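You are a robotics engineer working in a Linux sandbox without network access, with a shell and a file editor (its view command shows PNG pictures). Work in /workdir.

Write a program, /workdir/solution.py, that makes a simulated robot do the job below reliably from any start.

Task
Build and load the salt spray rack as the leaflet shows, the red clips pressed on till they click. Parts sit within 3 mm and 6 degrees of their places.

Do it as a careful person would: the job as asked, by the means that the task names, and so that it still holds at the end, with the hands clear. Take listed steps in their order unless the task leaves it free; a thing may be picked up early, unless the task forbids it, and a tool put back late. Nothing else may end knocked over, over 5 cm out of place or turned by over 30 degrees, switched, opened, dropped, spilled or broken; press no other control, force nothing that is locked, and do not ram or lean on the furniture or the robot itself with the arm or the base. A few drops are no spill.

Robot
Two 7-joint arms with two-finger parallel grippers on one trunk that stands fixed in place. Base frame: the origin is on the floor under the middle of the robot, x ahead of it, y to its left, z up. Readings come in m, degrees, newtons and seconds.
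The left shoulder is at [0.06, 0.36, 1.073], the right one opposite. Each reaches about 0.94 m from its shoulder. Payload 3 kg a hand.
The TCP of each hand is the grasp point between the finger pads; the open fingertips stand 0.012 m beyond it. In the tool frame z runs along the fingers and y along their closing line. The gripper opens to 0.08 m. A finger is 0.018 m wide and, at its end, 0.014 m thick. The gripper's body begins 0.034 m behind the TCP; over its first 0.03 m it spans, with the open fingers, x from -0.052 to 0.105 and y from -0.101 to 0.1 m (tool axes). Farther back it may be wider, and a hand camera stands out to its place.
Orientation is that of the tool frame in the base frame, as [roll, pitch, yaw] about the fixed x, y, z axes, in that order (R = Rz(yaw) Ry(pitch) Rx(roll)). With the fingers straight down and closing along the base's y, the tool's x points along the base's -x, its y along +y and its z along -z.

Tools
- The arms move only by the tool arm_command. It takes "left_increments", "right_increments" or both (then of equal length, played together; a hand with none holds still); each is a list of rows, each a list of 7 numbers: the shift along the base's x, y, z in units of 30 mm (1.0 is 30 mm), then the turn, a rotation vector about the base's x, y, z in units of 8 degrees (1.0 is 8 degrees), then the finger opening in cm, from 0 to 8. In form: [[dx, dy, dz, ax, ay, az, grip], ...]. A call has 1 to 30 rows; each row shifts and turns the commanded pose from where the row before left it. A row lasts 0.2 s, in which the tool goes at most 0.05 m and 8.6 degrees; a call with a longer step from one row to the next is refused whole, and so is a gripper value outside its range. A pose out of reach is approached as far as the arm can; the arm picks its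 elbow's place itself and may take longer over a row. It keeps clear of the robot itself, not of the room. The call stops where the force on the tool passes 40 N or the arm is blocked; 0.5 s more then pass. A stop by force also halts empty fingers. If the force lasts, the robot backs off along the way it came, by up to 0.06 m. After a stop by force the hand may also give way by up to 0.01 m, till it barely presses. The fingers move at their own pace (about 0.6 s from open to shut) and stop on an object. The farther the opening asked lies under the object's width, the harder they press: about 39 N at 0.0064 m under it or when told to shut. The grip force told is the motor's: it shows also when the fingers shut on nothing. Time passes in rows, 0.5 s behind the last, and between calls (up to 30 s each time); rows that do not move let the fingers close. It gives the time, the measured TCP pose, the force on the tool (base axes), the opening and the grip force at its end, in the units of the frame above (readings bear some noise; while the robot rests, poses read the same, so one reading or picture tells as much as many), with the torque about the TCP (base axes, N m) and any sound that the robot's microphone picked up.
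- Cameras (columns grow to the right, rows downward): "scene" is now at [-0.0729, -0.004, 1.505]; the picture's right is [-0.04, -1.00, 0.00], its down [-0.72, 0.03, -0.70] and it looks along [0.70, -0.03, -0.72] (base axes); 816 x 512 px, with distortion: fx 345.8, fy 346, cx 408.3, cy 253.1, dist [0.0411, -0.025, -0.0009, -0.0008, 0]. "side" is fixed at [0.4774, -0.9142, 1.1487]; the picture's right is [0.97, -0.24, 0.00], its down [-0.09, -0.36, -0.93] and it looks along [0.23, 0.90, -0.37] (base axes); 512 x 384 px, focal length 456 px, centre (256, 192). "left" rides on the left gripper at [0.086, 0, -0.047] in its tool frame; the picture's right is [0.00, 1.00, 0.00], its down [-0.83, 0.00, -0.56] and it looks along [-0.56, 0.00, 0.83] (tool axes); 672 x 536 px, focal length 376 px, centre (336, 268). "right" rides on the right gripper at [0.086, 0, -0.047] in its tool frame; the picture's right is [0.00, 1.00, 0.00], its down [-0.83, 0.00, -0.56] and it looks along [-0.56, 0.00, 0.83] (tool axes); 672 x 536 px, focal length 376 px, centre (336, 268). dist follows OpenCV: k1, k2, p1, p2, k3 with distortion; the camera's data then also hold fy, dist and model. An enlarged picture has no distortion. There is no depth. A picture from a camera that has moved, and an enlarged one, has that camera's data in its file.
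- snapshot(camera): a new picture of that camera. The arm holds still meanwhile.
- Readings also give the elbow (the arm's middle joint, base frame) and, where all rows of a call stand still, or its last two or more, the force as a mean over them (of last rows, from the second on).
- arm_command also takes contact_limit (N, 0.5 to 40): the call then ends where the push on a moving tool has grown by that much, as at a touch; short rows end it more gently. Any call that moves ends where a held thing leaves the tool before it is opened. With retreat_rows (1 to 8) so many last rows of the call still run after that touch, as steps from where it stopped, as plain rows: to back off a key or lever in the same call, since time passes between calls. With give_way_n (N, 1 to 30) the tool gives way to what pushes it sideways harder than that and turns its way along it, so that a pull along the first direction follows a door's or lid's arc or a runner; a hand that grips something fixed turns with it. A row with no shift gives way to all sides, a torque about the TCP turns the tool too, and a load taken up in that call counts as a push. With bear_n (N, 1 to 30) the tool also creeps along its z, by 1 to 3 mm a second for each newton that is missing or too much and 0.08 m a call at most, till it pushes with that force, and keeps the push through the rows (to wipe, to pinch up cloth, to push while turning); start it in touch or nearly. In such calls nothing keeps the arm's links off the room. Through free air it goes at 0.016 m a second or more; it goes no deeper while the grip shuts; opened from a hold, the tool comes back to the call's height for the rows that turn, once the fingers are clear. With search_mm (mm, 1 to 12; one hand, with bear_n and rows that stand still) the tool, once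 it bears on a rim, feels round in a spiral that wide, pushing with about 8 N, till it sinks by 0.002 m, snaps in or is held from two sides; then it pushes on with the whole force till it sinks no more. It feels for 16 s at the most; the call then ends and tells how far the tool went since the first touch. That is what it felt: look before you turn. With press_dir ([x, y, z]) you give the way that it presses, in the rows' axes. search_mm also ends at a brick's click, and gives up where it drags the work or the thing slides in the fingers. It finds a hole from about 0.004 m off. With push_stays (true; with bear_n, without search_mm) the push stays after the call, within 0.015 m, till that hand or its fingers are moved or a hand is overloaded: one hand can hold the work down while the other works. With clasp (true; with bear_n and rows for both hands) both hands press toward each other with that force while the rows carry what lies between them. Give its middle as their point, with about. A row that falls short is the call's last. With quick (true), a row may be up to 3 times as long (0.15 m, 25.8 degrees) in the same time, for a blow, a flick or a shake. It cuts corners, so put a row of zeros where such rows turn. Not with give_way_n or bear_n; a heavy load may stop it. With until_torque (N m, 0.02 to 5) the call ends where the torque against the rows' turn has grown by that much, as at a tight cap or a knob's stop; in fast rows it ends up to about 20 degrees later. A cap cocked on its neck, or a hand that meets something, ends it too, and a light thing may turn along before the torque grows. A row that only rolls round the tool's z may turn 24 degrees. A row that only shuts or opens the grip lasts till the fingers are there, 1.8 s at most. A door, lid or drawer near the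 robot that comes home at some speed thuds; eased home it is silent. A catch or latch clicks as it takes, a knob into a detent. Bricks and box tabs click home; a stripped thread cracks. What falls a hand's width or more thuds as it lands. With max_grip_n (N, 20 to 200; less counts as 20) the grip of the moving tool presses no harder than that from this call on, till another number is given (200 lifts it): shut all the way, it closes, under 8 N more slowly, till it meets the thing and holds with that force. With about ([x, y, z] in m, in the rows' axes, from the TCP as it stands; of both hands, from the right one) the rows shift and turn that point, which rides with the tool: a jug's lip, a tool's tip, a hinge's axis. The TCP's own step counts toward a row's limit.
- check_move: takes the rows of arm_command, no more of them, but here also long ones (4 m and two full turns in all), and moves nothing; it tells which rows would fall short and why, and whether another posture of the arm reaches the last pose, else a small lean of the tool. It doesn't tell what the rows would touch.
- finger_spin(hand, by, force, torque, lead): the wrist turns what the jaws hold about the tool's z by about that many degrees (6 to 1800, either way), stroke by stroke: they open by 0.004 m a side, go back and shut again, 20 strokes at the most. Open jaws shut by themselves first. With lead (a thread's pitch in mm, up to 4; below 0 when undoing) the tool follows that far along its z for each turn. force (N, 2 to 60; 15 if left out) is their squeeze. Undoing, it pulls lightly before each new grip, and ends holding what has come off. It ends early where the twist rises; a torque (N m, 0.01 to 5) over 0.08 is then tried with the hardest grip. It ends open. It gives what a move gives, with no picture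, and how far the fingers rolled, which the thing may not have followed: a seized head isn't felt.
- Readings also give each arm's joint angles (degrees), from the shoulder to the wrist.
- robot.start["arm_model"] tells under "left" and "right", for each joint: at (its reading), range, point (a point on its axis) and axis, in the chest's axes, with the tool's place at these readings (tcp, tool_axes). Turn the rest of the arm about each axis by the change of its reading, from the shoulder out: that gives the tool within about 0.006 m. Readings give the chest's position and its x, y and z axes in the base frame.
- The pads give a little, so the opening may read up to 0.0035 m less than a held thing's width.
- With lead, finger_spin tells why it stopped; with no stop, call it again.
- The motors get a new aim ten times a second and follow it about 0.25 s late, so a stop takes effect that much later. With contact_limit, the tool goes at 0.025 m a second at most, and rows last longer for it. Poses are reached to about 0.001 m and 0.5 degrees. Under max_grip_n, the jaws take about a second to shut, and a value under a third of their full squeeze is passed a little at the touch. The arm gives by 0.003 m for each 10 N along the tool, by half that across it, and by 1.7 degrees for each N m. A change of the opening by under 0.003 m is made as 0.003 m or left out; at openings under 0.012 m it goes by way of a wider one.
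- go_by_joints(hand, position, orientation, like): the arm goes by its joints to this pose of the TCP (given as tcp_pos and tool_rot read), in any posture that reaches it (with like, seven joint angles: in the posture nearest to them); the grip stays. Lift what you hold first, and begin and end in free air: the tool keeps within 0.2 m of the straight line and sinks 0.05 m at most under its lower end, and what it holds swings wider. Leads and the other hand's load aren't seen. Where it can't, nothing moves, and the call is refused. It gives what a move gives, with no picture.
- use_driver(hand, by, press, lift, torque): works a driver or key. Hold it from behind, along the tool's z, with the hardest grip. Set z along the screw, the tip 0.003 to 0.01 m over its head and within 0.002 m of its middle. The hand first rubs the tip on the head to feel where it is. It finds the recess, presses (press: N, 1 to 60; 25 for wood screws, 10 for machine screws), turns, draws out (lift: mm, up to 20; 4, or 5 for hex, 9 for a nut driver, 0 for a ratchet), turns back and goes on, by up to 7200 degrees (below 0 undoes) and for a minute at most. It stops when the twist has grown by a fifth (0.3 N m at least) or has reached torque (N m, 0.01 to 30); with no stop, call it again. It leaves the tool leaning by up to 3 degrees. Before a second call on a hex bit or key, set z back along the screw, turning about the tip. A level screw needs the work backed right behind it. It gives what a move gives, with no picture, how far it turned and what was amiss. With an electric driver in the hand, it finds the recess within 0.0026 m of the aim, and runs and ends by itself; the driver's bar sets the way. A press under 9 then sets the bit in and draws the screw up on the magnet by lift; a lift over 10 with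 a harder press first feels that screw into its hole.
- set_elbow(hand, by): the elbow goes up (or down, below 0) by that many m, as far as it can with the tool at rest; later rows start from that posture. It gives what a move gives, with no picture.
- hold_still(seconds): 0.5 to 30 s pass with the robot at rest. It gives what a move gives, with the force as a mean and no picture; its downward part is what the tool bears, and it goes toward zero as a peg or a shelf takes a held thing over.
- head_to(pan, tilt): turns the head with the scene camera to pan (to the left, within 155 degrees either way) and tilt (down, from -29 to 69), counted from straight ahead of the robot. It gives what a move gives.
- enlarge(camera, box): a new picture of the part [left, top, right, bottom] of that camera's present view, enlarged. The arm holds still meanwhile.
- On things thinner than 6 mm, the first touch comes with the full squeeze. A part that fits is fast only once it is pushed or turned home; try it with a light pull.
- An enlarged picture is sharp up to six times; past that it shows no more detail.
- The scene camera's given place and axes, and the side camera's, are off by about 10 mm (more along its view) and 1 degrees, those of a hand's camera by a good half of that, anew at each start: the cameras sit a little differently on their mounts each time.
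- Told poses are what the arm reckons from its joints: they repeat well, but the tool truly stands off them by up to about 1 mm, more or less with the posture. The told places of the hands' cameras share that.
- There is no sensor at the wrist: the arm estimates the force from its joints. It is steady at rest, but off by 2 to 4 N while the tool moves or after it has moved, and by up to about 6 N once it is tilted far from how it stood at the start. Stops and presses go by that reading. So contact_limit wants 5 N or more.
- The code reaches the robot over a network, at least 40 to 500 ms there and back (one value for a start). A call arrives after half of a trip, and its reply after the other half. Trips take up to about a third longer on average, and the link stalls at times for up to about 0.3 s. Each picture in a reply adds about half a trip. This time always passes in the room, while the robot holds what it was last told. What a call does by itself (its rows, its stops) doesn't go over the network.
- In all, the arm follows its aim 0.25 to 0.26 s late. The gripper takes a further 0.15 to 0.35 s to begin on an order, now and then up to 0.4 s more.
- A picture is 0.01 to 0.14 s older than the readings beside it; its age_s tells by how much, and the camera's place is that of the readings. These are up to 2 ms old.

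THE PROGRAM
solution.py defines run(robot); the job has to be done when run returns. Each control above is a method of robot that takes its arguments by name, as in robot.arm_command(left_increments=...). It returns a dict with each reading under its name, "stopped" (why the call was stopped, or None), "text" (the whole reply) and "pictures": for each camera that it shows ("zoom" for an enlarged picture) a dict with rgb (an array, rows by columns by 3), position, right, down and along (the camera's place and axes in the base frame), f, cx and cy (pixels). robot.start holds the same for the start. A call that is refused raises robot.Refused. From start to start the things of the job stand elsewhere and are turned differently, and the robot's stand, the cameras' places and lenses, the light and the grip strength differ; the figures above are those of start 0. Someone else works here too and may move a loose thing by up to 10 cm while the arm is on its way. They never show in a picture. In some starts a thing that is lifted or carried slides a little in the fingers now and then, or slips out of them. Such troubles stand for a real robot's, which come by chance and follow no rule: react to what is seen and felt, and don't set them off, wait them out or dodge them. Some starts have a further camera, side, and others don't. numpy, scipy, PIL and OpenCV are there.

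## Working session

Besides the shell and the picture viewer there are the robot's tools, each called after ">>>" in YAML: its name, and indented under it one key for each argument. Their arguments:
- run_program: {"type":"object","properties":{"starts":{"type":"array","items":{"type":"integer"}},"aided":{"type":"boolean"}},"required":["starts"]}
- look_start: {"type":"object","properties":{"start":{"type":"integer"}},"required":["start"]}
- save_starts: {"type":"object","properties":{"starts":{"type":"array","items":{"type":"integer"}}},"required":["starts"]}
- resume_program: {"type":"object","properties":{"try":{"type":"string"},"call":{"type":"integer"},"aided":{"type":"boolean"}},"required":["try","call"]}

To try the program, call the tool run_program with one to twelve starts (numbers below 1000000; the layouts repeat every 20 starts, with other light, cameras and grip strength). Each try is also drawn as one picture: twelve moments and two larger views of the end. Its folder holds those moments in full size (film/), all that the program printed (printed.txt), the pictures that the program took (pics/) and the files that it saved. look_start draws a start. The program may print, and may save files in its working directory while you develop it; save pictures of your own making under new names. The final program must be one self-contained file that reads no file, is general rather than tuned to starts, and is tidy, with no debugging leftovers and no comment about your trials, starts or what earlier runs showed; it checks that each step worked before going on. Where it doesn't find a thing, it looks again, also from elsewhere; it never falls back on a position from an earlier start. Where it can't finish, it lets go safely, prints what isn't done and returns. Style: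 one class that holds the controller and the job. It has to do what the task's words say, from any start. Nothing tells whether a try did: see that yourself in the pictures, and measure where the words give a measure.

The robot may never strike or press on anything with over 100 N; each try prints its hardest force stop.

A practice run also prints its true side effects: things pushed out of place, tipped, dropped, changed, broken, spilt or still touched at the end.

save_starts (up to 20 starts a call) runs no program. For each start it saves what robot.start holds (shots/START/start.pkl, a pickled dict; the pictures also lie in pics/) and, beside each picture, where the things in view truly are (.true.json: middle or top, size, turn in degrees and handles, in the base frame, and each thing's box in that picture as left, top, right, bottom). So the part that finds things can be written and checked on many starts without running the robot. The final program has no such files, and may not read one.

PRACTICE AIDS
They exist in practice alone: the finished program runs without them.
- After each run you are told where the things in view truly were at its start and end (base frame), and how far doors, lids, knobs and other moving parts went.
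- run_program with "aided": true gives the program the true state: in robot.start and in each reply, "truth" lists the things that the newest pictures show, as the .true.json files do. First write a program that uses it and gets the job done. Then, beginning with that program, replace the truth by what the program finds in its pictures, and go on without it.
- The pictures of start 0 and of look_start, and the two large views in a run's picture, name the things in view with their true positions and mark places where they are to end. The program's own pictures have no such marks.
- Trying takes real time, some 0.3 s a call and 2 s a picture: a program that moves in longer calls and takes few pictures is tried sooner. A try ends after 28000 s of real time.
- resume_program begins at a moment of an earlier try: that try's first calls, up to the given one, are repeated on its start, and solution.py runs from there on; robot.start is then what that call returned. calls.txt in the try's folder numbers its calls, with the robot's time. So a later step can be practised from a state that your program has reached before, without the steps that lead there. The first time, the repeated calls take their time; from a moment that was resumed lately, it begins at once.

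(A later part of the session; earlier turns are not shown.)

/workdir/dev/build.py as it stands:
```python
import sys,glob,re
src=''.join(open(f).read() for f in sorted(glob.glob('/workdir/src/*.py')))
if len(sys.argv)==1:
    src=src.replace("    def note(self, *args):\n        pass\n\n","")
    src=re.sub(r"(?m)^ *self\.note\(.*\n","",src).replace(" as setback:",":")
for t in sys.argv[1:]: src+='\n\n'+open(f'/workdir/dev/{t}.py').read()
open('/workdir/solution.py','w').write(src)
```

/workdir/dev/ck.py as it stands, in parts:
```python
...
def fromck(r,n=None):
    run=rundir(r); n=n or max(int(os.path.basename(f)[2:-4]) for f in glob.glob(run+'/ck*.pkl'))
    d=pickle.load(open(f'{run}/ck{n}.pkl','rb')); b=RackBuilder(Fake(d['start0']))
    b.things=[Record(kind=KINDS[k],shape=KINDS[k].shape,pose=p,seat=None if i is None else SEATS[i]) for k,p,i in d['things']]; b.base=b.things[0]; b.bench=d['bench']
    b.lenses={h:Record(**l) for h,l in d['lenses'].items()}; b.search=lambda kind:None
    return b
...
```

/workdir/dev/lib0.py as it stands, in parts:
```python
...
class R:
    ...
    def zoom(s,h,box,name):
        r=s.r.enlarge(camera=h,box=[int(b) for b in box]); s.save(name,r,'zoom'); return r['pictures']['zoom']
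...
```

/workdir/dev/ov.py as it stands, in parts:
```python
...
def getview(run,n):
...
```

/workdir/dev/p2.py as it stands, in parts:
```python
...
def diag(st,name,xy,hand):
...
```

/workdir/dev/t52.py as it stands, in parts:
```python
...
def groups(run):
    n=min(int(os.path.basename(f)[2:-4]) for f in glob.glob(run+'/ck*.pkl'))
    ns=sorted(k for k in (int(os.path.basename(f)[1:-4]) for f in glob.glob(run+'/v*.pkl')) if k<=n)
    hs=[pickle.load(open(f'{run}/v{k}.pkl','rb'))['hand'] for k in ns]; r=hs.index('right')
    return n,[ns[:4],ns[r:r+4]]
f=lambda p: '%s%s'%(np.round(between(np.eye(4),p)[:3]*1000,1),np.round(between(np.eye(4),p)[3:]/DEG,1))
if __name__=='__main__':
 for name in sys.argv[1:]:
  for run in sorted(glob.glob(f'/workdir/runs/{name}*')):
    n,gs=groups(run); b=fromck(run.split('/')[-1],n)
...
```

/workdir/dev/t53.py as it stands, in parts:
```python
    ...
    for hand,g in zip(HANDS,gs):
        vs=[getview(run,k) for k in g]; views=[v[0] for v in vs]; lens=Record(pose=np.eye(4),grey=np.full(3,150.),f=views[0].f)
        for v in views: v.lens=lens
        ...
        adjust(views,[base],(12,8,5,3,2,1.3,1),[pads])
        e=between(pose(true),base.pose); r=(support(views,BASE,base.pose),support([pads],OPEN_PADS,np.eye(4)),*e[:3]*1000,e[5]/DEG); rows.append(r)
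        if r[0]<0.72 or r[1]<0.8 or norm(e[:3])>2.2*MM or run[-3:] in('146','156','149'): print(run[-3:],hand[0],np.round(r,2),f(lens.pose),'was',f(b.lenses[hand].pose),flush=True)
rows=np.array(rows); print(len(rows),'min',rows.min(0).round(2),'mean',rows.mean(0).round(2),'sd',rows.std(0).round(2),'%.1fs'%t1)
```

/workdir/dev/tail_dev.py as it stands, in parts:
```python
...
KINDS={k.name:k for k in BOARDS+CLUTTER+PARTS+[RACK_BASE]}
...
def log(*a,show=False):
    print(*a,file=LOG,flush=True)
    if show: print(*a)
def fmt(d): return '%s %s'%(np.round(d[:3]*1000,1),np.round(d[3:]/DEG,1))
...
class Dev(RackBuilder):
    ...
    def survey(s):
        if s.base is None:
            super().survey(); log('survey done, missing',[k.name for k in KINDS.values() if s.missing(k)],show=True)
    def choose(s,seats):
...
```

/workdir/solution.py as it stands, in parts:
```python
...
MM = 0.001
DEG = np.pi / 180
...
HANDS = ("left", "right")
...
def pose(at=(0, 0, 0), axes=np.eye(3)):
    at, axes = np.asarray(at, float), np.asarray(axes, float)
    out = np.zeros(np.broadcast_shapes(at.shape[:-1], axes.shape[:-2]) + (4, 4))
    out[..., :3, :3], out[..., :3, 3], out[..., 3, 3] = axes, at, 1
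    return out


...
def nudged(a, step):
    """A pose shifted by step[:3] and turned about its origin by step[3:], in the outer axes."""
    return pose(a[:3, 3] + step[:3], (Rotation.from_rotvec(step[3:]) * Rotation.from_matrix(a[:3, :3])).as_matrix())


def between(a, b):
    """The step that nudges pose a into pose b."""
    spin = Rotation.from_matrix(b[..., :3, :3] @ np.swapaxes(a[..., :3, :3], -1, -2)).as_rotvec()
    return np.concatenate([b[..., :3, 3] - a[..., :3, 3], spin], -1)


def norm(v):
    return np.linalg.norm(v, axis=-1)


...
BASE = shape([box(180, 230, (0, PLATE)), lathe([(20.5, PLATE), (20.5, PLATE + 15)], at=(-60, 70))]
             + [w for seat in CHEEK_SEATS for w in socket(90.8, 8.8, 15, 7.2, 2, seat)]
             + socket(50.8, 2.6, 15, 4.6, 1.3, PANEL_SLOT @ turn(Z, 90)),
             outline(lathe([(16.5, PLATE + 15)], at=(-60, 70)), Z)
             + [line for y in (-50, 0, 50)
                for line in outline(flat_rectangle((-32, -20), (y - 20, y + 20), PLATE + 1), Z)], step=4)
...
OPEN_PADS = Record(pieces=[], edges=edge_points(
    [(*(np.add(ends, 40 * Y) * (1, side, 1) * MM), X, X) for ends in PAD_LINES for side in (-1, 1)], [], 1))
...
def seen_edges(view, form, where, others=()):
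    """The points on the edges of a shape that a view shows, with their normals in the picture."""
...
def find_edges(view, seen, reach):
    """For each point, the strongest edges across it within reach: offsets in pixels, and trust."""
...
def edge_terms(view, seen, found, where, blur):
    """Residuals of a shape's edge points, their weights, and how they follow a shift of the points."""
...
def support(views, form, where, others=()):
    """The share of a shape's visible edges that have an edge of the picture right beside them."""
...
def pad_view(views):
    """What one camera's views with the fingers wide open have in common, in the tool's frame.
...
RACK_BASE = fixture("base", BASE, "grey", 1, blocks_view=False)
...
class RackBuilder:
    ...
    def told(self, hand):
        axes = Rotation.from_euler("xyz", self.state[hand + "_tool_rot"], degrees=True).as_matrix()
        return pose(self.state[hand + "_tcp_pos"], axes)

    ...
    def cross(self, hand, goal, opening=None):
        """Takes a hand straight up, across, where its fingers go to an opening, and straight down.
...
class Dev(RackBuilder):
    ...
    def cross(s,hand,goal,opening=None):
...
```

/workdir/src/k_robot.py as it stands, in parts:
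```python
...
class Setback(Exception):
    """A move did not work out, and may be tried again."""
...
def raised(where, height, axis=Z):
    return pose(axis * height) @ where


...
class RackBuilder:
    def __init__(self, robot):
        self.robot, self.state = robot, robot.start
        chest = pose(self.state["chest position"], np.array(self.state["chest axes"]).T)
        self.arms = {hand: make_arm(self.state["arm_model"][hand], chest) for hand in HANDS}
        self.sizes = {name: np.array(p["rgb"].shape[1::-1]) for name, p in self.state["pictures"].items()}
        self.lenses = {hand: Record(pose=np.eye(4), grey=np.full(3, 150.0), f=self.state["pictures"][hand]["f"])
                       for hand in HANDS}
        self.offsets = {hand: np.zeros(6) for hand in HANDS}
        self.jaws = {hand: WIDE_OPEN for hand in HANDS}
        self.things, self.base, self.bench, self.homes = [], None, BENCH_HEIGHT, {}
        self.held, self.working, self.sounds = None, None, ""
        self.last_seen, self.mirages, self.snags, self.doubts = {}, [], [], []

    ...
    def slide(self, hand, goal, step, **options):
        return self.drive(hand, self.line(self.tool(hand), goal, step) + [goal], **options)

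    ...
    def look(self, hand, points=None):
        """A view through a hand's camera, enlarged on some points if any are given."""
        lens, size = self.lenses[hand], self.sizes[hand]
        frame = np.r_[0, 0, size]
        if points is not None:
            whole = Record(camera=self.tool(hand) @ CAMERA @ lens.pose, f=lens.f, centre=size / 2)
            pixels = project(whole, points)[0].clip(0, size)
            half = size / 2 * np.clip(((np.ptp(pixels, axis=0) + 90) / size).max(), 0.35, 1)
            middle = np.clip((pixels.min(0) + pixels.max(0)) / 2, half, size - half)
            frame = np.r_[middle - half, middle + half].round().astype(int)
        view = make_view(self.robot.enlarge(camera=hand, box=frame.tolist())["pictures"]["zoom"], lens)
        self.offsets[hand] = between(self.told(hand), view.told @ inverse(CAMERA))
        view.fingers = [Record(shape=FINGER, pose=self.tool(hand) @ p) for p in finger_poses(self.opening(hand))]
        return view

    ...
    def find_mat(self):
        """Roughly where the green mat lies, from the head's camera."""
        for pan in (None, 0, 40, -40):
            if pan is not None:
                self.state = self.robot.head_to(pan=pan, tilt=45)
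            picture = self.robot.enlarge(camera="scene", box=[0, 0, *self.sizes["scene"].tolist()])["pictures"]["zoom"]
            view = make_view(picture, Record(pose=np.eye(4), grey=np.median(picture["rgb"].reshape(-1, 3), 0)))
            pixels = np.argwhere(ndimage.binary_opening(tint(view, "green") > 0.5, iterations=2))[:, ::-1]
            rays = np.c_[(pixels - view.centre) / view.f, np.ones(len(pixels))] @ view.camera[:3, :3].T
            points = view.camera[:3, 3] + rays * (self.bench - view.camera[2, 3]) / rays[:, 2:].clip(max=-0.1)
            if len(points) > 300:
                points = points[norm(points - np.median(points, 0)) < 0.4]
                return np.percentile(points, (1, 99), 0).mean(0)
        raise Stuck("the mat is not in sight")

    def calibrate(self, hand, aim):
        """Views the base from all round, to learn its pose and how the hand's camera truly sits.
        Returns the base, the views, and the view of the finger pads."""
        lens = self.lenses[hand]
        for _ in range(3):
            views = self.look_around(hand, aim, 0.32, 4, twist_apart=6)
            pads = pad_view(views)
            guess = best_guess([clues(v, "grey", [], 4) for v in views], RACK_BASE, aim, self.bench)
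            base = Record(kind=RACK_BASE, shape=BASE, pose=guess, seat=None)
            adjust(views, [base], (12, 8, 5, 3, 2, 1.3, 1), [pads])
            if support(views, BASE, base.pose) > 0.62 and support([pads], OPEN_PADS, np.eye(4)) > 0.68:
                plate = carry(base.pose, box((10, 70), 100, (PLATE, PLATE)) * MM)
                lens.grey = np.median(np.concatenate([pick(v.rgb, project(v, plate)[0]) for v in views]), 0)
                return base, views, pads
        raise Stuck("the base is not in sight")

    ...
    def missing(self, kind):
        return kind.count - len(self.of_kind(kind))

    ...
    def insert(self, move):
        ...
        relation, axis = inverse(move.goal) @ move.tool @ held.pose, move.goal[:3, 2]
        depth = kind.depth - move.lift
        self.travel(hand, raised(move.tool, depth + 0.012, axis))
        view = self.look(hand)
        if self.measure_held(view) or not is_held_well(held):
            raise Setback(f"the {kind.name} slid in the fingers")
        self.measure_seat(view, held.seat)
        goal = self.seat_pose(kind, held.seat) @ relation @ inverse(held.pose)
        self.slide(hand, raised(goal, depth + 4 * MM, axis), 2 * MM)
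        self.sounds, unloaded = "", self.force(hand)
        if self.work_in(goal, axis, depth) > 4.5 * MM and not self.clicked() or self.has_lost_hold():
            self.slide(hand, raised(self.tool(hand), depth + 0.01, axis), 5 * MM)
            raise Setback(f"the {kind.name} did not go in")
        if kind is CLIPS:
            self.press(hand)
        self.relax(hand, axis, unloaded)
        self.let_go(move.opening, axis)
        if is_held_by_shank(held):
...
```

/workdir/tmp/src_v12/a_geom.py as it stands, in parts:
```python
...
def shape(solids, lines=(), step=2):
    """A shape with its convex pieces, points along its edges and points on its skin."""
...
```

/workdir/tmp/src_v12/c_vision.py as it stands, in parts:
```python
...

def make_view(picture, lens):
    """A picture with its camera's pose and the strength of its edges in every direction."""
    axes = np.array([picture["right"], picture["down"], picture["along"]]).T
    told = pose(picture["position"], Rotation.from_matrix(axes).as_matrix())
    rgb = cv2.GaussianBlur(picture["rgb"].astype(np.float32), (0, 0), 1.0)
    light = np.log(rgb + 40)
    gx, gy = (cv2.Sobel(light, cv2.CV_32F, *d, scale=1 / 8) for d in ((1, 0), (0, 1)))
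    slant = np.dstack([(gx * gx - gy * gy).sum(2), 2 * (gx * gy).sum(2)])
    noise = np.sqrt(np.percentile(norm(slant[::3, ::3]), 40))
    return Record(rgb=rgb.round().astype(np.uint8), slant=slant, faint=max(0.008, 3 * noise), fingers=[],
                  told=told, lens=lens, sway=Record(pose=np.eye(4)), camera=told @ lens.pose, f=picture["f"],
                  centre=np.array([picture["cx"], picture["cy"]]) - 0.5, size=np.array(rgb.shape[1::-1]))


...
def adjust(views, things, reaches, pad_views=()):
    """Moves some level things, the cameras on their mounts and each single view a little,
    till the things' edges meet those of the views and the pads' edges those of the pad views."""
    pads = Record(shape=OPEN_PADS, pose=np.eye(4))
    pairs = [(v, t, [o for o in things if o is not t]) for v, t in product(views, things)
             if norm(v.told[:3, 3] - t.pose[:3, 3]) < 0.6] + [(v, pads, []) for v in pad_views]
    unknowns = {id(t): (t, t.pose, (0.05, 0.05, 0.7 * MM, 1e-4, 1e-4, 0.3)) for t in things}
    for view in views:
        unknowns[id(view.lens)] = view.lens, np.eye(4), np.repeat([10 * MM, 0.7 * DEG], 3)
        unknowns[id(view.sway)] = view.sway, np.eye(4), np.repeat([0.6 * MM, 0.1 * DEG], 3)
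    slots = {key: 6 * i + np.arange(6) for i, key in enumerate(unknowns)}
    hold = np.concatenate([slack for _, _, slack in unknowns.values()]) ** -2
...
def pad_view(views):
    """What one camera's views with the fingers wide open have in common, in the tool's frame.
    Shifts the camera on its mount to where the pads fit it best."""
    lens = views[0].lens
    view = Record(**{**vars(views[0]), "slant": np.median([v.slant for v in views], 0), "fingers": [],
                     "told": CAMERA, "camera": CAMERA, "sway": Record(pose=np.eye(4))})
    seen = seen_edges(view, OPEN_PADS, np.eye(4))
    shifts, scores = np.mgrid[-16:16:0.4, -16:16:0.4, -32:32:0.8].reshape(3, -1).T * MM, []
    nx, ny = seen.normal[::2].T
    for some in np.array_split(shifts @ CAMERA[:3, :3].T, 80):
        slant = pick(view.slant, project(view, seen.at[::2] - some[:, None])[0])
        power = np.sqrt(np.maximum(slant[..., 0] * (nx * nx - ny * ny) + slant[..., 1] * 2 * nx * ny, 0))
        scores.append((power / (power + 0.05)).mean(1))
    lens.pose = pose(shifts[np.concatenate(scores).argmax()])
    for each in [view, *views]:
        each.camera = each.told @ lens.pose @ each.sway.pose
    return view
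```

```bash
cd /workdir; echo '{}' > tmp/cfg.json; grep -n "TAKE\|PUT\|DRAG\|SETBACK" runs/039_start148/log.txt | cut -c1-200; awk '/TAKE.*collector/{c++} c>=2' runs/039_start148/log.txt | head -70 | cut -c1-300
```

```text
2:TAKE right collector cost 6.8 lean 10 give 0 lift 0.0 open 40 at [ 0.73  -0.155  0.799]
12:PUT  park cost 6.7 lean 10 give 0 lift 0.0 open 40 at [ 0.755 -0.422  0.791]
21:TAKE right funnel cost 10.8 lean 0 give 0 lift 0.0 open 64 at [ 0.786 -0.231  0.807]
31:PUT  park cost 10.9 lean 0 give 0 lift 0.0 open 64 at [ 0.68  -0.442  0.801]
40:DRAG r black bolt cost 21 [ 0.742 -0.139  0.777] [88.  9.  0.] l38
57:TAKE right black bolt cost 32.7 lean 19 give 0 lift 2.9 open 20 at [ 0.861 -0.134  0.759]
67:PUT  park cost 24.0 lean 19 give 0 lift 0.0 open 20 at [0.602 0.039 0.762]
76:TAKE right black bolt cost 13.3 lean 46 give 0 lift 0.0 open 20 at [0.603 0.042 0.759]
86:PUT  seat cost 7.0 lean 38 give 0 lift 29.3 open 29 at [ 0.743 -0.062  0.846]
109:TAKE right panel cost 0.3 lean 20 give 0 lift 0.0 open 58 at [ 0.736 -0.329  0.808]
119:PUT  seat cost 0.0 lean 1 give 0 lift 0.0 open 58 at [ 0.693 -0.057  0.816]
134:TAKE right collector cost 0.2 lean 10 give 0 lift 0.0 open 40 at [ 0.756 -0.422  0.792]
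144:PUT  seat cost 0.1 lean 10 give 0 lift 0.0 open 40 at [0.68  0.068 0.805]
154:SETBACK #406 the collector did not go in
177:TAKE left collector cost 3.3 lean 30 give 0 lift 0.0 open 40 at [0.679 0.071 0.806]
189:PUT  seat cost 1.9 lean 29 give 0 lift 0.0 open 40 at [0.679 0.069 0.805]
204:TAKE right funnel cost 0.0 lean 0 give 0 lift 0.0 open 64 at [ 0.68  -0.442  0.8  ]
216:PUT  seat cost 0.0 lean 0 give 0 lift 0.0 open 64 at [0.681 0.071 0.837]
TAKE right collector cost 0.2 lean 10 give 0 lift 0.0 open 40 at [ 0.756 -0.422  0.792]
  #394 867s arm_c r n=29  pos [0.755, -0.4215, 0.8348] F [-1.5, 0.3, -0.3] op 0.04 gf 0.0 j [0, 49, -8, 78, 8, 63, 6] |   
  #395 868s arm_c r n=3  pos [0.756, -0.421, 0.83] F [-1.3, -0.6, 0.3] op 0.04 gf 0.0 j [0, 49, -8, 79, 8, 62, 5] |   
  #396 look r off [-0.6 -1.1 -0.2] [-0.1 -0.  -0. ]
   confirm collector share 0.94 moved [-1.  -0.1  0. ] [-0.1 -0.6 -0.2]
  #397 871s arm_c r n=10 {'contact_limit': 7} pos [0.7554, -0.4213, 0.7918] F [-0.5, 0.7, -0.8] op 0.04 gf 0.1 j [0, 53, -7, 79, 9, 58, 5] |   
  #398 873s arm_c r n=1 {'max_grip_n': 20} pos [0.7554, -0.4212, 0.7918] F [-0.5, 0.8, -0.7] op 0.0313 gf 17.9 j [0, 53, -7, 79, 9, 58, 5] |   
  #399 875s arm_c r n=10  pos [0.7554, -0.4219, 0.8414] F [0.2, 1.0, -1.8] op 0.0313 gf 17.8 j [0, 48, -8, 80, 8, 62, 6] |   
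  #400 look r off [-0.4 -0.8 -0.2] [-0.   0.  -0.1]
   held collector share 0.89 moved [ 0.1 -0.3 -0.1] [-0.4 -0.1  0. ]
PUT  seat cost 0.1 lean 10 give 0 lift 0.0 open 40 at [0.68  0.068 0.805]
  #401 882s arm_c r n=30  pos [0.6811, 0.0695, 0.9109] F [0.2, 0.1, -0.3] op 0.0313 gf 17.0 j [15, 46, 27, 80, -32, 52, -127] |   
  #402 884s arm_c r n=9  pos [0.6802, 0.0681, 0.8318] F [-1.0, 0.3, 0.1] op 0.0313 gf 17.6 j [17, 53, 24, 80, -36, 46, -125] |   
  #403 look r off [-0.5 -0.8  0. ] [-0.   0.1 -0. ]
   held collector share 0.87 moved [ 0.2 -0.2  0. ] [-0.3 -0.2  0. ]
   base base share 0.90 moved [-0.4  0.1 -0.3] [ 0. -0.  0.]
  #404 886s arm_c r n=6  pos [0.6809, 0.0695, 0.8278] F [-1.8, 0.0, 2.3] op 0.0115 gf 0.1 j [17, 54, 24, 79, -35, 46, -125] | stopped in row 4 (right hand): the held thing left the tool; the commanded pose is now the measured one  
  #405 888s arm_c r n=11 {'contact_limit': 10} pos [0.6806, 0.0695, 0.8278] F [-1.8, 0.1, 1.8] op 0.0 gf 0.1 j [17, 54, 24, 80, -35, 46, -125] | stopped in row 4 (right hand): the force on the tool changed by as much as was asked; the commanded pose now l  
   inserted short 23.6 miss [ -0.4  -0.5 -23.6] [-0.  -0.1  0. ]
  #406 890s arm_c r n=7  pos [0.6802, 0.0696, 0.8526] F [-1.1, 0.5, -0.4] op 0.0 gf 0.0 j [17, 51, 25, 80, -34, 48, -126] |   
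SETBACK #406 the collector did not go in
  #407 891s arm_c r n=5  pos [0.6802, 0.0696, 0.8829] F [-0.9, -1.0, -1.0] op 0.0 gf 0.1 j [16, 48, 26, 81, -33, 50, -126] |   
CHECKPOINT 407
  #408 898s arm_c r n=30  pos [0.4506, -0.3858, 1.0565] F [-0.4, 0.8, 0.2] op 0.0 gf 0.1 j [-13, -28, 9, 149, 5, 58, 23] |   
  #409 900s arm_c r n=5  pos [0.421, -0.4495, 1.0734] F [-1.0, -1.3, 1.1] op 0.0 gf 0.1 j [-22, -32, 8, 149, 5, 62, 42] |   
  #410 902s go_by l n=0 {'hand': 'left', 'position': [0.6299999999999999, 0.3599, 1.013], 'orientation': [180.0, 0.0, 120.00000000000001], 'like': [0.005854939533373968, 7.233828474802284, 0.0001062142508568113, 118.3070947322573, 0.001306516152076754, 54.461104024677454, -59.996960279104584]} pos [
  #411 906s arm_c l n=16  pos [0.6218, 0.0268, 0.9385] F [-0.2, -0.3, 0.4] op 0.0799 gf 0.1 j [29, 26, 3, 103, -3, 51, 70] |   
  #412 907s arm_c l n=3  pos [0.6218, 0.0256, 0.9322] F [-2.1, 1.0, 1.7] op 0.0799 gf 0.0 j [29, 26, 2, 103, -4, 50, 70] |   
  #413 look l off [0.4 0.3 0.2] [-0.  0. -0.]
  #414 911s arm_c l n=15  pos [0.6371, 0.1264, 0.9321] F [0.0, 0.2, 1.0] op 0.0799 gf 0.0 j [7, 22, 16, 111, -7, 46, -27] |   
  #415 look l off [ 0.3 -0.2  0.2] [-0.1  0.1 -0. ]
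  #416 915s arm_c l n=19  pos [0.7514, 0.077, 0.9324] F [0.1, 1.0, 1.4] op 0.0799 gf 0.0 j [2, 50, 32, 70, -24, 69, -140] |   
  #417 look l off [0.4 0.2 0.3] [-0.1  0.  -0. ]
   recheck specimen board share 0.57 moved [ 0.2 -1.6 -0.5] [-0.1 -0.2 -0.3]
  #418 921s arm_c l n=21  pos [0.4187, 0.4492, 1.0728] F [-1.0, 0.3, 0.5] op 0.0799 gf 0.1 j [-31, -33, 16, 149, 10, 63, -82] |   
  #419 923s go_by r n=0 {'hand': 'right', 'position': [0.6299999999999999, -0.3601, 1.013], 'orientation': [180.0, 0.0, 120.00000000000001], 'like': [0.004101783081265833, 7.226871230296144, 0.00028815981190422876, 118.31333997269572, 0.005540706719650709, 54.46256602108374, 59.998147372844116]} pos
  #420 925s arm_c r n=11  pos [0.6538, -0.1325, 1.0188] F [-1.1, -1.0, -0.6] op 0.0799 gf 0.1 j [15, 18, 7, 102, -5, 60, 94] |   
  #421 look r off [-0.4 -1.   0.3] [ 0. -0. -0.]
  #422 930s arm_c r n=19  pos [0.6131, -0.3664, 1.019] F [-1.6, 0.1, -0.6] op 0.0799 gf 0.0 j [-8, 4, 7, 122, 1, 53, -51] |   
  #423 look r off [-0.8 -1.  -0.3] [-0.1  0.1 -0.1]
  #424 934s arm_c r n=15  pos [0.8045, -0.3491, 1.0187] F [-1.1, -0.6, -0.1] op 0.0799 gf 0.1 j [-10, 42, 16, 65, -9, 75, -135] |   
  #425 look r off [-0.5 -1.   0.2] [-0.1  0.  -0.1]
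   recheck frame board share 0.66 moved [-0.5  1.9 -0.2] [-0.1 -0.   0.1]
TAKE left collector cost 3.3 lean 30 give 0 lift 0.0 open 40 at [0.679 0.071 0.806]
  #426 942s arm_c r n=29  pos [0.4214, -0.4492, 1.0739] F [-0.8, -0.3, -1.0] op 0.0799 gf 0.1 j [-21, -32, 6, 149, 4, 62, 42] |   
  #427 944s go_by l n=0 {'hand': 'left', 'position': [0.6299999999999999, 0.3599, 1.013], 'orientation': [180.0, 0.0, 120.00000000000001], 'like': [0.005854939533373968, 7.233828474802284, 0.0001062142508568113, 118.3070947322573, 0.001306516152076754, 54.461104024677454, -59.996960279104584]} pos [
  #428 948s arm_c l n=15  pos [0.6795, 0.0713, 0.8701] F [-1.2, 1.8, 0.0] op 0.04 gf 0.0 j [15, 33, 11, 117, 7, 2, -21] |   
  #429 949s arm_c l n=5  pos [0.679, 0.0719, 0.8444] F [-1.5, 1.0, 1.4] op 0.04 gf 0.1 j [14, 36, 11, 116, 7, -1, -21] |   
  #430 look l off [ 0.1 -0.3  0.4] [-0.1  0.1  0. ]
   confirm collector share 0.86 moved [-0.4  0.1  0.2] [-0.7  0.  -0.2]
  #431 952s arm_c l n=10 {'contact_limit': 7} pos [0.6789, 0.072, 0.8049] F [-0.4, 0.8, 2.8] op 0.04 gf 0.1 j [12, 42, 14, 114, 6, -5, -23] |   
  #432 954s arm_c l n=1 {'max_grip_n': 20} pos [0.6788, 0.0721, 0.805] F [-0.5, 0.8, 2.8] op 0.0313 gf 17.0 j [12, 42, 14, 114, 6, -5, -23] |   
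  #433 956s arm_c l n=10  pos [0.6781, 0.0718, 0.8552] F [0.3, 0.9, -0.2] op 0.0313 gf 17.8 j [12, 35, 14, 117, 7, -1, -22] |   
  #434 look l off [ 0.6 -0.2  0.6] [-0.1  0.1 -0. ]
   held collector share 0.83 moved [ 0.4 -0.3  0.3] [-0.8 -0.8  0.1]
PUT  seat cost 1.9 lean 29 give 0 lift 0.0 open 40 at [0.679 0.069 0.805]
  #435 959s arm_c l n=6  pos [0.6795, 0.0682, 0.9107] F [-1.0, 1.2, 1.4] op 0.0313 gf 18.2 j [22, 27, 4, 117, 5, 7, -10] |   
  #436 961s arm_c l n=9  pos [0.6781, 0.069, 0.8313] F [-1.4, 1.0, 1.1] op 0.0313 gf 17.7 j [22, 37, 4, 116, 4, -2, -10] |   
  #437 look l off [0.1 0.3 0.5] [-0.1  0.   0. ]
   held collector share 0.86 moved [0.  0.1 0. ] [ 0.1 -0.1  0.1]
   base base share 0.75 moved [-0.6  2.5 -0.5] [-0.1  0.1  0. ]
  #438 963s arm_c l n=6  pos [0.6779, 0.071, 0.8226] F [-1.4, 3.1, 1.4] op 0.0313 gf 17.8 j [20, 39, 6, 115, 4, -3, -11] |   
  #439 965s arm_c l n=9 {'contact_limit': 10} pos [0.679, 0.0706, 0.8054] F [-0.5, 1.0, 3.0] op 0.0313 gf 17.2 j [20, 41, 5, 114, 4, -4, -11] |   
   inserted short 1.5 miss [-0.6  0.5 -1.5] [-0.2 -0.2  0.2]
  #440 966s arm_c l n=1  pos [0.6786, 0.0713, 0.8045] F [-1.2, 1.7, 0.7] op 0.0403 gf 0.0 j [20, 41, 6, 114, 4, -4, -11] |   
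  #441 968s arm_c l n=5  pos [0.6787, 0.0711, 0.8442] F [-0.7, 0.7, 0.0] op 0.0403 gf 0.0 j [20, 36, 6, 116, 4, 0, -11] |   
  #442 look l off [0.5 0.1 0.3] [-0.1  0.1 -0.1]
   base base share 0.76 moved [ 0.2 -0.3 -0.3] [-0.   0.1  0. ]
   sits collector share 0.87 moved [0.5 0.  0.2] [0.  0.7 0.1]
CHECKPOINT 442
```

```bash
cd /workdir/dev; export OMP_NUM_THREADS=1; cat t52.py | head -20; cat > t56.py <<'EOF'
"""focal scale test"""
from t52 import *
import solution as S
def adjust2(views, things, reaches, pad_views=(), sf=0.01):
    pads = Record(shape=OPEN_PADS, pose=np.eye(4))
    pairs = [(v, t, [o for o in things if o is not t]) for v, t in product(views, things)
             if norm(v.told[:3, 3] - t.pose[:3, 3]) < 0.6] + [(v, pads, []) for v in pad_views]
    unknowns = {id(t): (t, t.pose, (0.05, 0.05, 0.7 * MM, 1e-4, 1e-4, 0.3)) for t in things}
    for view in views:
        unknowns[id(view.lens)] = view.lens, np.eye(4), np.repeat([10 * MM, 0.7 * DEG], 3)
        unknowns[id(view.lens.zoom)] = view.lens.zoom, np.eye(4), np.r_[sf,[1e-4]*5]
        unknowns[id(view.sway)] = view.sway, np.eye(4), np.repeat([0.6 * MM, 0.1 * DEG], 3)
    slots = {key: 6 * i + np.arange(6) for i, key in enumerate(unknowns)}
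    hold = np.concatenate([slack for _, _, slack in unknowns.values()]) ** -2
    for v in [*views,*pad_views]: v.f0=getattr(v,'f0',v.f)
    for reach in np.array(reaches) * MM:
        looks = [(v, t, seen_edges(v, t.shape, t.pose, others)) for v, t, others in pairs]
        looks = [(v, t, s, find_edges(v, s, reach)) for v, t, s in looks if len(s.at) > 5]
        for blur in reach * np.array([0.6, 0.45, 0.35, 0.25]):
            matrix = np.diag(hold)
            vector = hold * np.concatenate([between(u.pose, start) for u, start, _ in unknowns.values()])
            for view, thing, seen, found in looks:
                leeway, axes = min(blur / 4, 0.5 * MM) if thing is pads else blur, view.told[:3, :3]
                points, miss, weight, pull = edge_terms(view, seen, found, thing.pose, leeway)
                by_thing = np.c_[pull, np.cross(points - thing.pose[:3, 3], pull)]
                by_camera = -np.c_[pull @ axes, np.cross(points - view.camera[:3, 3], pull) @ axes]
                by_zoom = np.c_[((seen.pixels-view.centre)*seen.normal).sum(1),np.zeros((len(pull),5))]
                movers = (thing, by_thing), (view.lens, by_camera), (view.sway, by_camera), (view.lens.zoom,by_zoom)
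                moved = [(u, s) for u, s in movers if id(u) in slots]
                columns, slope = np.concatenate([slots[id(u)] for u, _ in moved]), np.hstack([s for _, s in moved])
                weight = weight * min(1, 40 / len(weight))
                matrix[np.ix_(columns, columns)] += slope.T @ (slope * weight[:, None])
                vector[columns] += slope.T @ (miss * weight)
            for (unknown, _, _), step in zip(unknowns.values(), np.linalg.solve(matrix, vector).reshape(-1, 6)):
                unknown.pose = nudged(unknown.pose, step)
            for view in [*views, *pad_views]:
                view.camera = view.told @ view.lens.pose @ view.sway.pose; view.f=view.f0*(1+view.lens.zoom.pose[0,3])
if __name__=='__main__':
  rows={1e-5:[],0.01:[]}
  for name in sys.argv[1:]:
    for run in sorted(glob.glob(f'/workdir/runs/{name}*')):
      if not glob.glob(run+'/v?.pkl'): continue
      n,gs=groups(run); b=fromck(run.split('/')[-1],n)
      true=np.round(b.base.pose[:3,3]/0.01)*0.01; true[2]=0.74
      for hand,g in zip(HANDS,gs):
        out=''
        for sf in rows:
          views=[getview(run,k)[0] for k in g]; lens=Record(pose=np.eye(4),grey=np.full(3,150.),f=views[0].f,zoom=Record(pose=np.eye(4)))
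          for v in views: v.lens=lens
          pads=pad_view(views)
          base=Record(kind=RACK_BASE,shape=BASE,pose=pose(true),seat=None)
          adjust2(views,[base],(12,8,5,3,2,1.3,1),[pads],sf)
          e=between(pose(true),base.pose); r=(support(views,BASE,base.pose),support([pads],OPEN_PADS,np.eye(4)),*e[:3]*1000,lens.zoom.pose[0,3]*100,np.mean([norm(v.sway.pose[:3,3]) for v in views])*1000,lens.pose[2,3]*1000); rows[sf].append(r)
          out+=' %s'%np.round(r,2)
        print(run[-3:],hand[0],'%.1f'%views[0].f0,out,flush=True)
  for sf,r in rows.items():
    r=np.array(r); print(sf,len(r),'mean',r.mean(0).round(2),'sd',r.std(0).round(2))
EOF
timeout 570 python t56.py 036 037
```

```text
"""t52.py RUNS: pad score landscape"""
from ck import *
def groups(run):
    n=min(int(os.path.basename(f)[2:-4]) for f in glob.glob(run+'/ck*.pkl'))
    ns=sorted(k for k in (int(os.path.basename(f)[1:-4]) for f in glob.glob(run+'/v*.pkl')) if k<=n)
    hs=[pickle.load(open(f'{run}/v{k}.pkl','rb'))['hand'] for k in ns]; r=hs.index('right')
    return n,[ns[:4],ns[r:r+4]]
f=lambda p: '%s%s'%(np.round(between(np.eye(4),p)[:3]*1000,1),np.round(between(np.eye(4),p)[3:]/DEG,1))
if __name__=='__main__':
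 for name in sys.argv[1:]:
  for run in sorted(glob.glob(f'/workdir/runs/{name}*')):
    n,gs=groups(run); b=fromck(run.split('/')[-1],n)
    for hand,g in zip(HANDS,gs):
        views=[getview(run,k)[0] for k in g]
        view=Record(**{**vars(views[0]),"slant":np.median([v.slant for v in views],0),"fingers":[],"told":CAMERA,"camera":CAMERA@b.lenses[hand].pose})
        sup=support([view],OPEN_PADS,np.eye(4)); view.camera=CAMERA
        seen=seen_edges(view,OPEN_PADS,np.eye(4)); sh=np.mgrid[-12:12:0.4,-12:12:0.4,-24:24:0.8].reshape(3,-1).T*MM
        nx,ny=seen.normal[::2].T; sc=[]
        for part in np.array_split(sh,20):
            sl=pick(view.slant,project(view,seen.at[::2]-(part@CAMERA[:3,:3].T)[:,None])[0])
140 l 376.1  [ 0.79  0.85 -0.   -0.65  0.1   0.    0.23 -7.92] [ 0.79  0.85  0.04 -0.66  0.01  0.07  0.23 -8.  ]
140 r 376.1  [ 0.79  0.85 -0.03 -0.19 -0.36 -0.    0.18 -5.66] [ 0.79  0.85 -0.05 -0.19 -0.27 -0.06  0.18 -5.6 ]
142 l 376.1  [ 0.77  0.85  1.1  -1.09 -0.17  0.    0.32  1.71] [ 0.77  0.85  1.11 -1.09 -0.21  0.02  0.32  1.68]
142 r 376.1  [ 0.78  0.85 -0.21 -0.54 -0.25 -0.    0.26 -9.53] [ 0.78  0.85 -0.21 -0.54 -0.25 -0.    0.26 -9.52]
143 l 376.1  [ 0.74  0.83  0.55  0.72 -0.98 -0.    0.22 10.57] [ 0.75  0.83  0.39  0.76 -0.56 -0.32  0.2  10.81]
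143 r 376.1  [ 0.73  0.85 -0.51  0.01 -0.26  0.    0.26 -9.87] [ 0.73  0.85 -0.45  0.01 -0.41  0.12  0.24 -9.99]
150 l 376.1  [ 0.77  0.85  0.61 -0.07 -0.53 -0.    0.23  9.09] [ 0.77  0.85  0.56 -0.04 -0.29 -0.18  0.23  9.24]
150 r 376.1  [ 0.76  0.85 -0.31 -0.43 -0.4  -0.    0.16  3.45] [ 0.76  0.85 -0.33 -0.43 -0.34 -0.05  0.16  3.49]
151 l 376.1  [  0.73   0.85   1.24   0.11  -0.85  -0.     0.21 -14.52] [  0.73   0.85   1.17   0.12  -0.46  -0.35   0.16 -14.16]
151 r 376.1  [ 0.78  0.85  0.46 -0.94 -0.12  0.    0.2  -1.47] [ 0.78  0.85  0.49 -0.94 -0.18  0.04  0.19 -1.51]
152 l 376.1  [ 0.79  0.85  0.7   0.75 -0.48 -0.    0.15  1.8 ] [ 0.79  0.85  0.66  0.76 -0.33 -0.11  0.15  1.9 ]
152 r 376.1  [ 0.8   0.85  0.71  0.38 -0.65 -0.    0.17 10.66] [ 0.8   0.85  0.63  0.37 -0.4  -0.18  0.16 10.8 ]
141 l 376.1  [  0.73   0.85   0.4   -0.59   0.41   0.     0.21 -12.03] [  0.73   0.85   0.51  -0.6    0.05   0.28   0.2  -12.32]
141 r 376.1  [ 0.79  0.85  1.65  1.37 -0.55 -0.    0.23  8.53] [ 0.79  0.85  1.62  1.38 -0.47 -0.05  0.23  8.58]
146 l 376.1  [ 0.79  0.79  0.26 -0.8  -0.45 -0.    0.23  4.37] [ 0.78  0.79  0.14 -0.76 -0.05 -0.32  0.19  4.64]
146 r 376.1  [ 0.74  0.85 -0.98  0.41 -0.45  0.    0.33  1.69] [ 0.74  0.85 -0.91  0.43 -0.63  0.13  0.32  1.58]
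148 l 376.1  [ 0.77  0.85  0.46  0.26 -1.33 -0.    0.29 -4.45] [ 0.77  0.85  0.3   0.32 -0.76 -0.41  0.25 -4.05]
148 r 376.1  [ 0.76  0.85  0.5  -1.96 -0.35 -0.    0.24 -6.06] [ 0.76  0.85  0.49 -1.96 -0.34 -0.01  0.25 -6.04]
149 l 376.1  [  0.73   0.85   0.9   -0.21  -3.7   -0.     1.03 -14.79] [  0.75   0.85   0.07  -0.17  -1.03  -2.08   0.25 -12.55]
149 r 376.1  [ 0.78  0.85 -1.28  1.59 -0.58 -0.    0.26  7.85] [ 0.78  0.85 -1.33  1.58 -0.44 -0.11  0.26  7.94]
153 l 376.1  [ 0.79  0.85  0.93 -0.14 -0.29 -0.    0.18 -4.68] [ 0.79  0.85  0.92 -0.13 -0.25 -0.04  0.18 -4.64]
153 r 376.1  [ 0.75  0.85 -0.12 -0.67  0.14  0.    0.25 -5.5 ] [ 0.75  0.85 -0.06 -0.67 -0.02  0.11  0.24 -5.61]
154 l 376.1  [ 0.75  0.85  0.52  0.56 -0.39  0.    0.2   0.57] [ 0.75  0.85  0.52  0.56 -0.41  0.02  0.2   0.55]
154 r 376.1  [ 0.78  0.85  1.03 -0.33 -0.43 -0.    0.21 12.86] [ 0.78  0.85  0.98 -0.33 -0.3  -0.09  0.23 12.93]
156 l 376.1  [ 0.76  0.82 -0.07 -0.69 -0.71 -0.    0.28 15.89] [ 0.76  0.82 -0.17 -0.54 -0.37 -0.25  0.28 16.08]
156 r 376.1  [  0.74   0.85  -1.02   1.11  -0.47  -0.     0.26 -14.15] [  0.74   0.85  -1.07   1.1   -0.36  -0.08   0.27 -14.07]
158 l 376.1  [ 0.74  0.85  1.07  1.   -0.74 -0.    0.26  5.34] [ 0.74  0.85  1.    1.   -0.5  -0.18  0.27  5.5 ]
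158 r 376.1  [  0.77   0.85   0.37   0.18  -2.37  -0.     0.54 -14.59] [  0.76   0.85  -0.24   0.03  -0.82  -1.14   0.21 -13.37]
1e-05 28 mean [ 0.76  0.85  0.32 -0.03 -0.62 -0.    0.27 -1.1 ] sd [0.02 0.01 0.69 0.79 0.77 0.   0.16 9.02]
0.01 28 mean [ 0.76  0.85  0.24 -0.02 -0.37 -0.19  0.23 -0.92] sd [0.02 0.01 0.68 0.78 0.24 0.44 0.05 8.89]
```

```bash
cd /workdir; python - <<'EOF'
p='src/c_vision.py'; s=open(p).read()
def rep(old,new):
    global s
    assert s.count(old)==1,(old,s.count(old)); s=s.replace(old,new)
rep('''def make_view(picture, lens):
''','''def make_lens(grey):
    """How a camera differs from what is told of it: its pose on its mount, the share by which its
    focal length is longer, and the colour in which it shows grey."""
    return Record(pose=np.eye(4), zoom=0.0, grey=grey)


def corrected(view):
    """Sets a view's camera from what is told of it and what has been learnt."""
    view.camera, view.f = view.told @ view.lens.pose @ view.sway.pose, view.told_f * (1 + view.lens.zoom)
    return view


def make_view(picture, lens):
''')
rep('''    return Record(rgb=rgb.round().astype(np.uint8), slant=slant, faint=max(0.008, 3 * noise), fingers=[],
                  told=told, lens=lens, sway=Record(pose=np.eye(4)), camera=told @ lens.pose, f=picture["f"],
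                  centre=np.array([picture["cx"], picture["cy"]]) - 0.5, size=np.array(rgb.shape[1::-1]))
''','''    return corrected(Record(rgb=rgb.round().astype(np.uint8), slant=slant, faint=max(0.008, 3 * noise), fingers=[],
                            told=told, told_f=picture["f"], lens=lens, sway=Record(pose=np.eye(4)),
                            centre=np.array([picture["cx"], picture["cy"]]) - 0.5, size=np.array(rgb.shape[1::-1])))
''')
rep('''    """Moves some level things, the cameras on their mounts and each single view a little,
    till the things' edges meet those of the views and the pads' edges those of the pad views."""
''','''    """Moves some level things, the cameras on their mounts and each single view a little, and tunes the
    focal lengths, till the things' edges meet those of the views and the pads' edges those of the pad views."""
''')
rep('''    hold = np.concatenate([slack for _, _, slack in unknowns.values()]) ** -2
''','''    lenses = {id(view.lens): view.lens for view in views}
    zoom_slots = {key: 6 * len(slots) + i for i, key in enumerate(lenses)}
    hold = np.concatenate([*(slack for _, _, slack in unknowns.values()), [0.01] * len(lenses)]) ** -2
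''')
rep('''            vector = hold * np.concatenate([between(u.pose, start) for u, start, _ in unknowns.values()])
''','''            vector = hold * np.concatenate([*(between(u.pose, start) for u, start, _ in unknowns.values()),
                                            [-lens.zoom for lens in lenses.values()]])
''')
rep('''                columns, slope = np.concatenate([slots[id(u)] for u, _ in moved]), np.hstack([s for _, s in moved])
''','''                columns = np.hstack([*(slots[id(u)] for u, _ in moved), zoom_slots[id(view.lens)]])
                slope = np.column_stack([*(s for _, s in moved), ((seen.pixels - view.centre) * seen.normal).sum(1)])
''')
rep('''            for (unknown, _, _), step in zip(unknowns.values(), np.linalg.solve(matrix, vector).reshape(-1, 6)):
                unknown.pose = nudged(unknown.pose, step)
            for view in [*views, *pad_views]:
                view.camera = view.told @ view.lens.pose @ view.sway.pose
''','''            steps = np.linalg.solve(matrix, vector)
            for key, (unknown, _, _) in unknowns.items():
                unknown.pose = nudged(unknown.pose, steps[slots[key]])
            for key, lens in lenses.items():
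                lens.zoom += steps[zoom_slots[key]]
            for view in [*views, *pad_views]:
                corrected(view)
''')
rep('''        each.camera = each.told @ lens.pose @ each.sway.pose
''','''        corrected(each)
''')
open(p,'w').write(s)
p='src/k_robot.py'; s=open(p).read()
rep('''        self.sizes = {name: np.array(p["rgb"].shape[1::-1]) for name, p in self.state["pictures"].items()}
        self.lenses = {hand: Record(pose=np.eye(4), grey=np.full(3, 150.0), f=self.state["pictures"][hand]["f"])
                       for hand in HANDS}
''','''        self.sizes = {name: np.array(p["rgb"].shape[1::-1]) for name, p in self.state["pictures"].items()}
        self.focals = {name: p["f"] for name, p in self.state["pictures"].items()}
        self.lenses = {hand: make_lens(np.full(3, 150.0)) for hand in HANDS}
''')
rep('f=lens.f, centre','f=self.focals[hand], centre')
rep('Record(pose=np.eye(4), grey=np.median(picture["rgb"].reshape(-1, 3), 0))','make_lens(np.median(picture["rgb"].reshape(-1, 3), 0))')
rep('''        self.slide(hand, raised(goal, depth + 4 * MM, axis), 2 * MM)
        self.sounds''','''        if not self.slide(hand, raised(goal, depth + 4 * MM, axis), 2 * MM):
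            raise Setback(f"the {kind.name} did not get to its seat")
        self.sounds''')
open(p,'w').write(s)
EOF
grep -n "lens\b\|lenses\|\.f\b" src/f_search.py dev/ov.py dev/off.py dev/tail_dev.py dev/ck.py | cut -c1-220
```

```text
src/f_search.py:19:    grey = view.lens.grey.astype(np.float32)
dev/ov.py:7:    v=make_view(dict(d['pic'],rgb=rgb),Record(**d['lenses'][d['hand']])); v.raw=rgb
dev/off.py:12:    for h in HANDS: b.lenses[h]=Record(pose=d['cams'][h]['mount'],grey=d['cams'][h]['grey'],f=b.lenses[h].f)
dev/off.py:15:        v=make_view(p,b.lenses[h]); v.fingers=[Record(shape=FINGER,pose=v.told@inverse(CAMERA)@q) for q in finger_poses(0.08)]; v.raw=p['rgb']; v.hand=h; views.append(v)
dev/off.py:48:    for v in views: v.camera=v.told@v.lens.pose@v.sway.pose
dev/tail_dev.py:27:            lenses={h:dict(vars(l)) for h,l in s.lenses.items()},offsets=dict(s.offsets),jaws=dict(s.jaws),working=s.working,bench=s.bench,sizes=s.sizes,last_seen=dict(s.last_seen),
dev/tail_dev.py:31:        s.lenses={h:Record(**l) for h,l in d['lenses'].items()}
dev/tail_dev.py:65:        if s.luck is None: s.luck=np.random.default_rng(int(abs(s.start0['left_tcp_pos'][0])*1e4+s.lenses['left'].f*100)+CFG.get('seed',0)); s.drops={}
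dev/ck.py:8:    b.lenses={h:Record(**l) for h,l in d['lenses'].items()}; b.search=lambda kind:None
```

```bash
cd /workdir; python - <<'EOF'
def edit(p,*pairs):
    s=open(p).read()
    for old,new in pairs:
        assert s.count(old)>=1,(p,old); s=s.replace(old,new)
    open(p,'w').write(s)
edit('src/k_robot.py',('''        self.lenses = {hand: make_lens(np.full(3, 150.0)) for hand in HANDS}
        self.offsets = {hand: np.zeros(6) for hand in HANDS}
''','''        self.lenses, self.offsets = {}, {hand: np.zeros(6) for hand in HANDS}
'''),('''        lens = self.lenses[hand]
        for _ in range(3):
''','''        for _ in range(3):
            lens = self.lenses[hand] = make_lens(np.full(3, 150.0))
'''))
edit('dev/ov.py',("Record(**d['lenses'][d['hand']])","Record(**{'zoom':0.0,**d['lenses'][d['hand']]})"))
edit('dev/off.py',("f=b.lenses[h].f)","zoom=0.0)"))
edit('dev/tail_dev.py',("Record(**l)","Record(**{'zoom':0.0,**l})"),("s.lenses['left'].f*100","s.focals['left']*100"),
 ("log('survey done, missing',[k.name for k in KINDS.values() if s.missing(k)],show=True)","log('survey done, missing',[k.name for k in KINDS.values() if s.missing(k)],show=True); log('zoom',[round(l.zoom*100,2) for l in s.lenses.values()],fmt(between(np.eye(4),s.base.pose)))"))
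edit('dev/ck.py',("Record(**l)","Record(**{'zoom':0.0,**l})"))
edit('dev/t53.py',("lens=Record(pose=np.eye(4),grey=np.full(3,150.),f=views[0].f)","lens=make_lens(np.full(3,150.))"),("for v in views: v.lens=lens","for v in views: v.lens=lens; corrected(v)"),("e[5]/DEG)","e[5]/DEG,lens.zoom*100)"),("norm(e[:3])>2.2*MM","norm(e[:3])>2.2*MM or abs(lens.zoom)>0.006"))
EOF
python dev/build.py tail_dev; cd dev; export OMP_NUM_THREADS=1; (timeout 560 python t53.py 036 037 > ../tmp/o1.txt 2>&1 &) ; timeout 560 python t53.py 031 030 029 > ../tmp/o2.txt 2>&1; sleep 5; cat ../tmp/o1.txt ../tmp/o2.txt
```

```text
146 l [ 0.78  0.79  0.14 -0.76 -0.05  0.04 -0.32] [ 0.7 -9.   4.6][ 0.5 -0.4 -0.5] was [ 1.  -7.5  2.3][ 0.6 -0.4 -0.3]
146 r [ 0.74  0.85 -0.91  0.43 -0.63 -0.01  0.13] [3.2 7.2 1.6][-0.   0.4  0.5] was [3.2 7.1 1.7][-0.1  0.4  0.5]
149 l [ 0.75  0.85  0.07 -0.17 -1.03  0.   -2.08] [  2.9   0.8 -12.6][ 0.8 -0.4 -0. ] was [  2.9   0.5 -15. ][ 0.8 -0.4 -0. ]
149 r [ 0.78  0.85 -1.33  1.59 -0.44  0.04 -0.11] [-0.7 -0.3  7.9][ 0.2 -0.3 -0.2] was [-0.5 -0.2  8. ][ 0.2 -0.4 -0.1]
156 l [ 0.76  0.82 -0.17 -0.65 -0.44  0.11 -0.22] [-7.2  1.7 16. ][-0.6  0.  -0.2] was [-4.8 -0.6 13.1][-0.9 -0.2 -0.2]
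133 l [ 0.71  0.85 -0.68  1.29 -0.67  0.01 -0.27] [1.3 2.5 0.2][-0.  -0.2 -0.2] was [ 1.2  2.4 -0. ][-0.1 -0.2 -0.3]
131 r [ 0.78  0.79 -0.07  1.18 -0.24  0.1  -0.27] [-6.9 -4.  12.1][ 0.1 -0.1  0.1] was [-6.8 -4.1 11.9][ 0.  -0.2  0.1]
24 min [ 0.71  0.79 -1.   -1.53 -0.72 -0.07 -0.38] mean [ 0.76  0.84  0.15  0.18 -0.33  0.04 -0.16] sd [0.02 0.02 0.51 0.79 0.18 0.07 0.14] 2.0s
```

```bash
cd /workdir; sleep 45; cat tmp/o1.txt | tail -4; cat tmp/cfg.json; python dev/build.py >/dev/null; python dev/lint.py; python dev/build.py tail_dev; cp -r src tmp/src_v13
```

```text
156 l [ 0.76  0.82 -0.17 -0.65 -0.44  0.11 -0.22] [-7.2  1.7 16. ][-0.6  0.  -0.2] was [-4.8 -0.6 13.1][-0.9 -0.2 -0.2]
156 r [ 0.74  0.85 -1.07  1.1  -0.36  0.07 -0.08] [ -6.7   3.1 -14.1][ 0.3 -0.   0.4] was [ -6.8   2.9 -14.2][ 0.2 -0.   0.4]
158 r [ 0.76  0.85 -0.24  0.03 -0.82  0.03 -1.14] [  4.    3.7 -13.4][-0.1 -0.4 -0.1] was [  4.    3.6 -14.6][-0.2 -0.4 -0.1]
28 min [ 0.73  0.79 -1.33 -1.96 -1.03 -0.08 -2.08] mean [ 0.76  0.85  0.24 -0.03 -0.37  0.04 -0.19] sd [0.02 0.01 0.68 0.79 0.24 0.06 0.44] 1.8s
{}
long []
```

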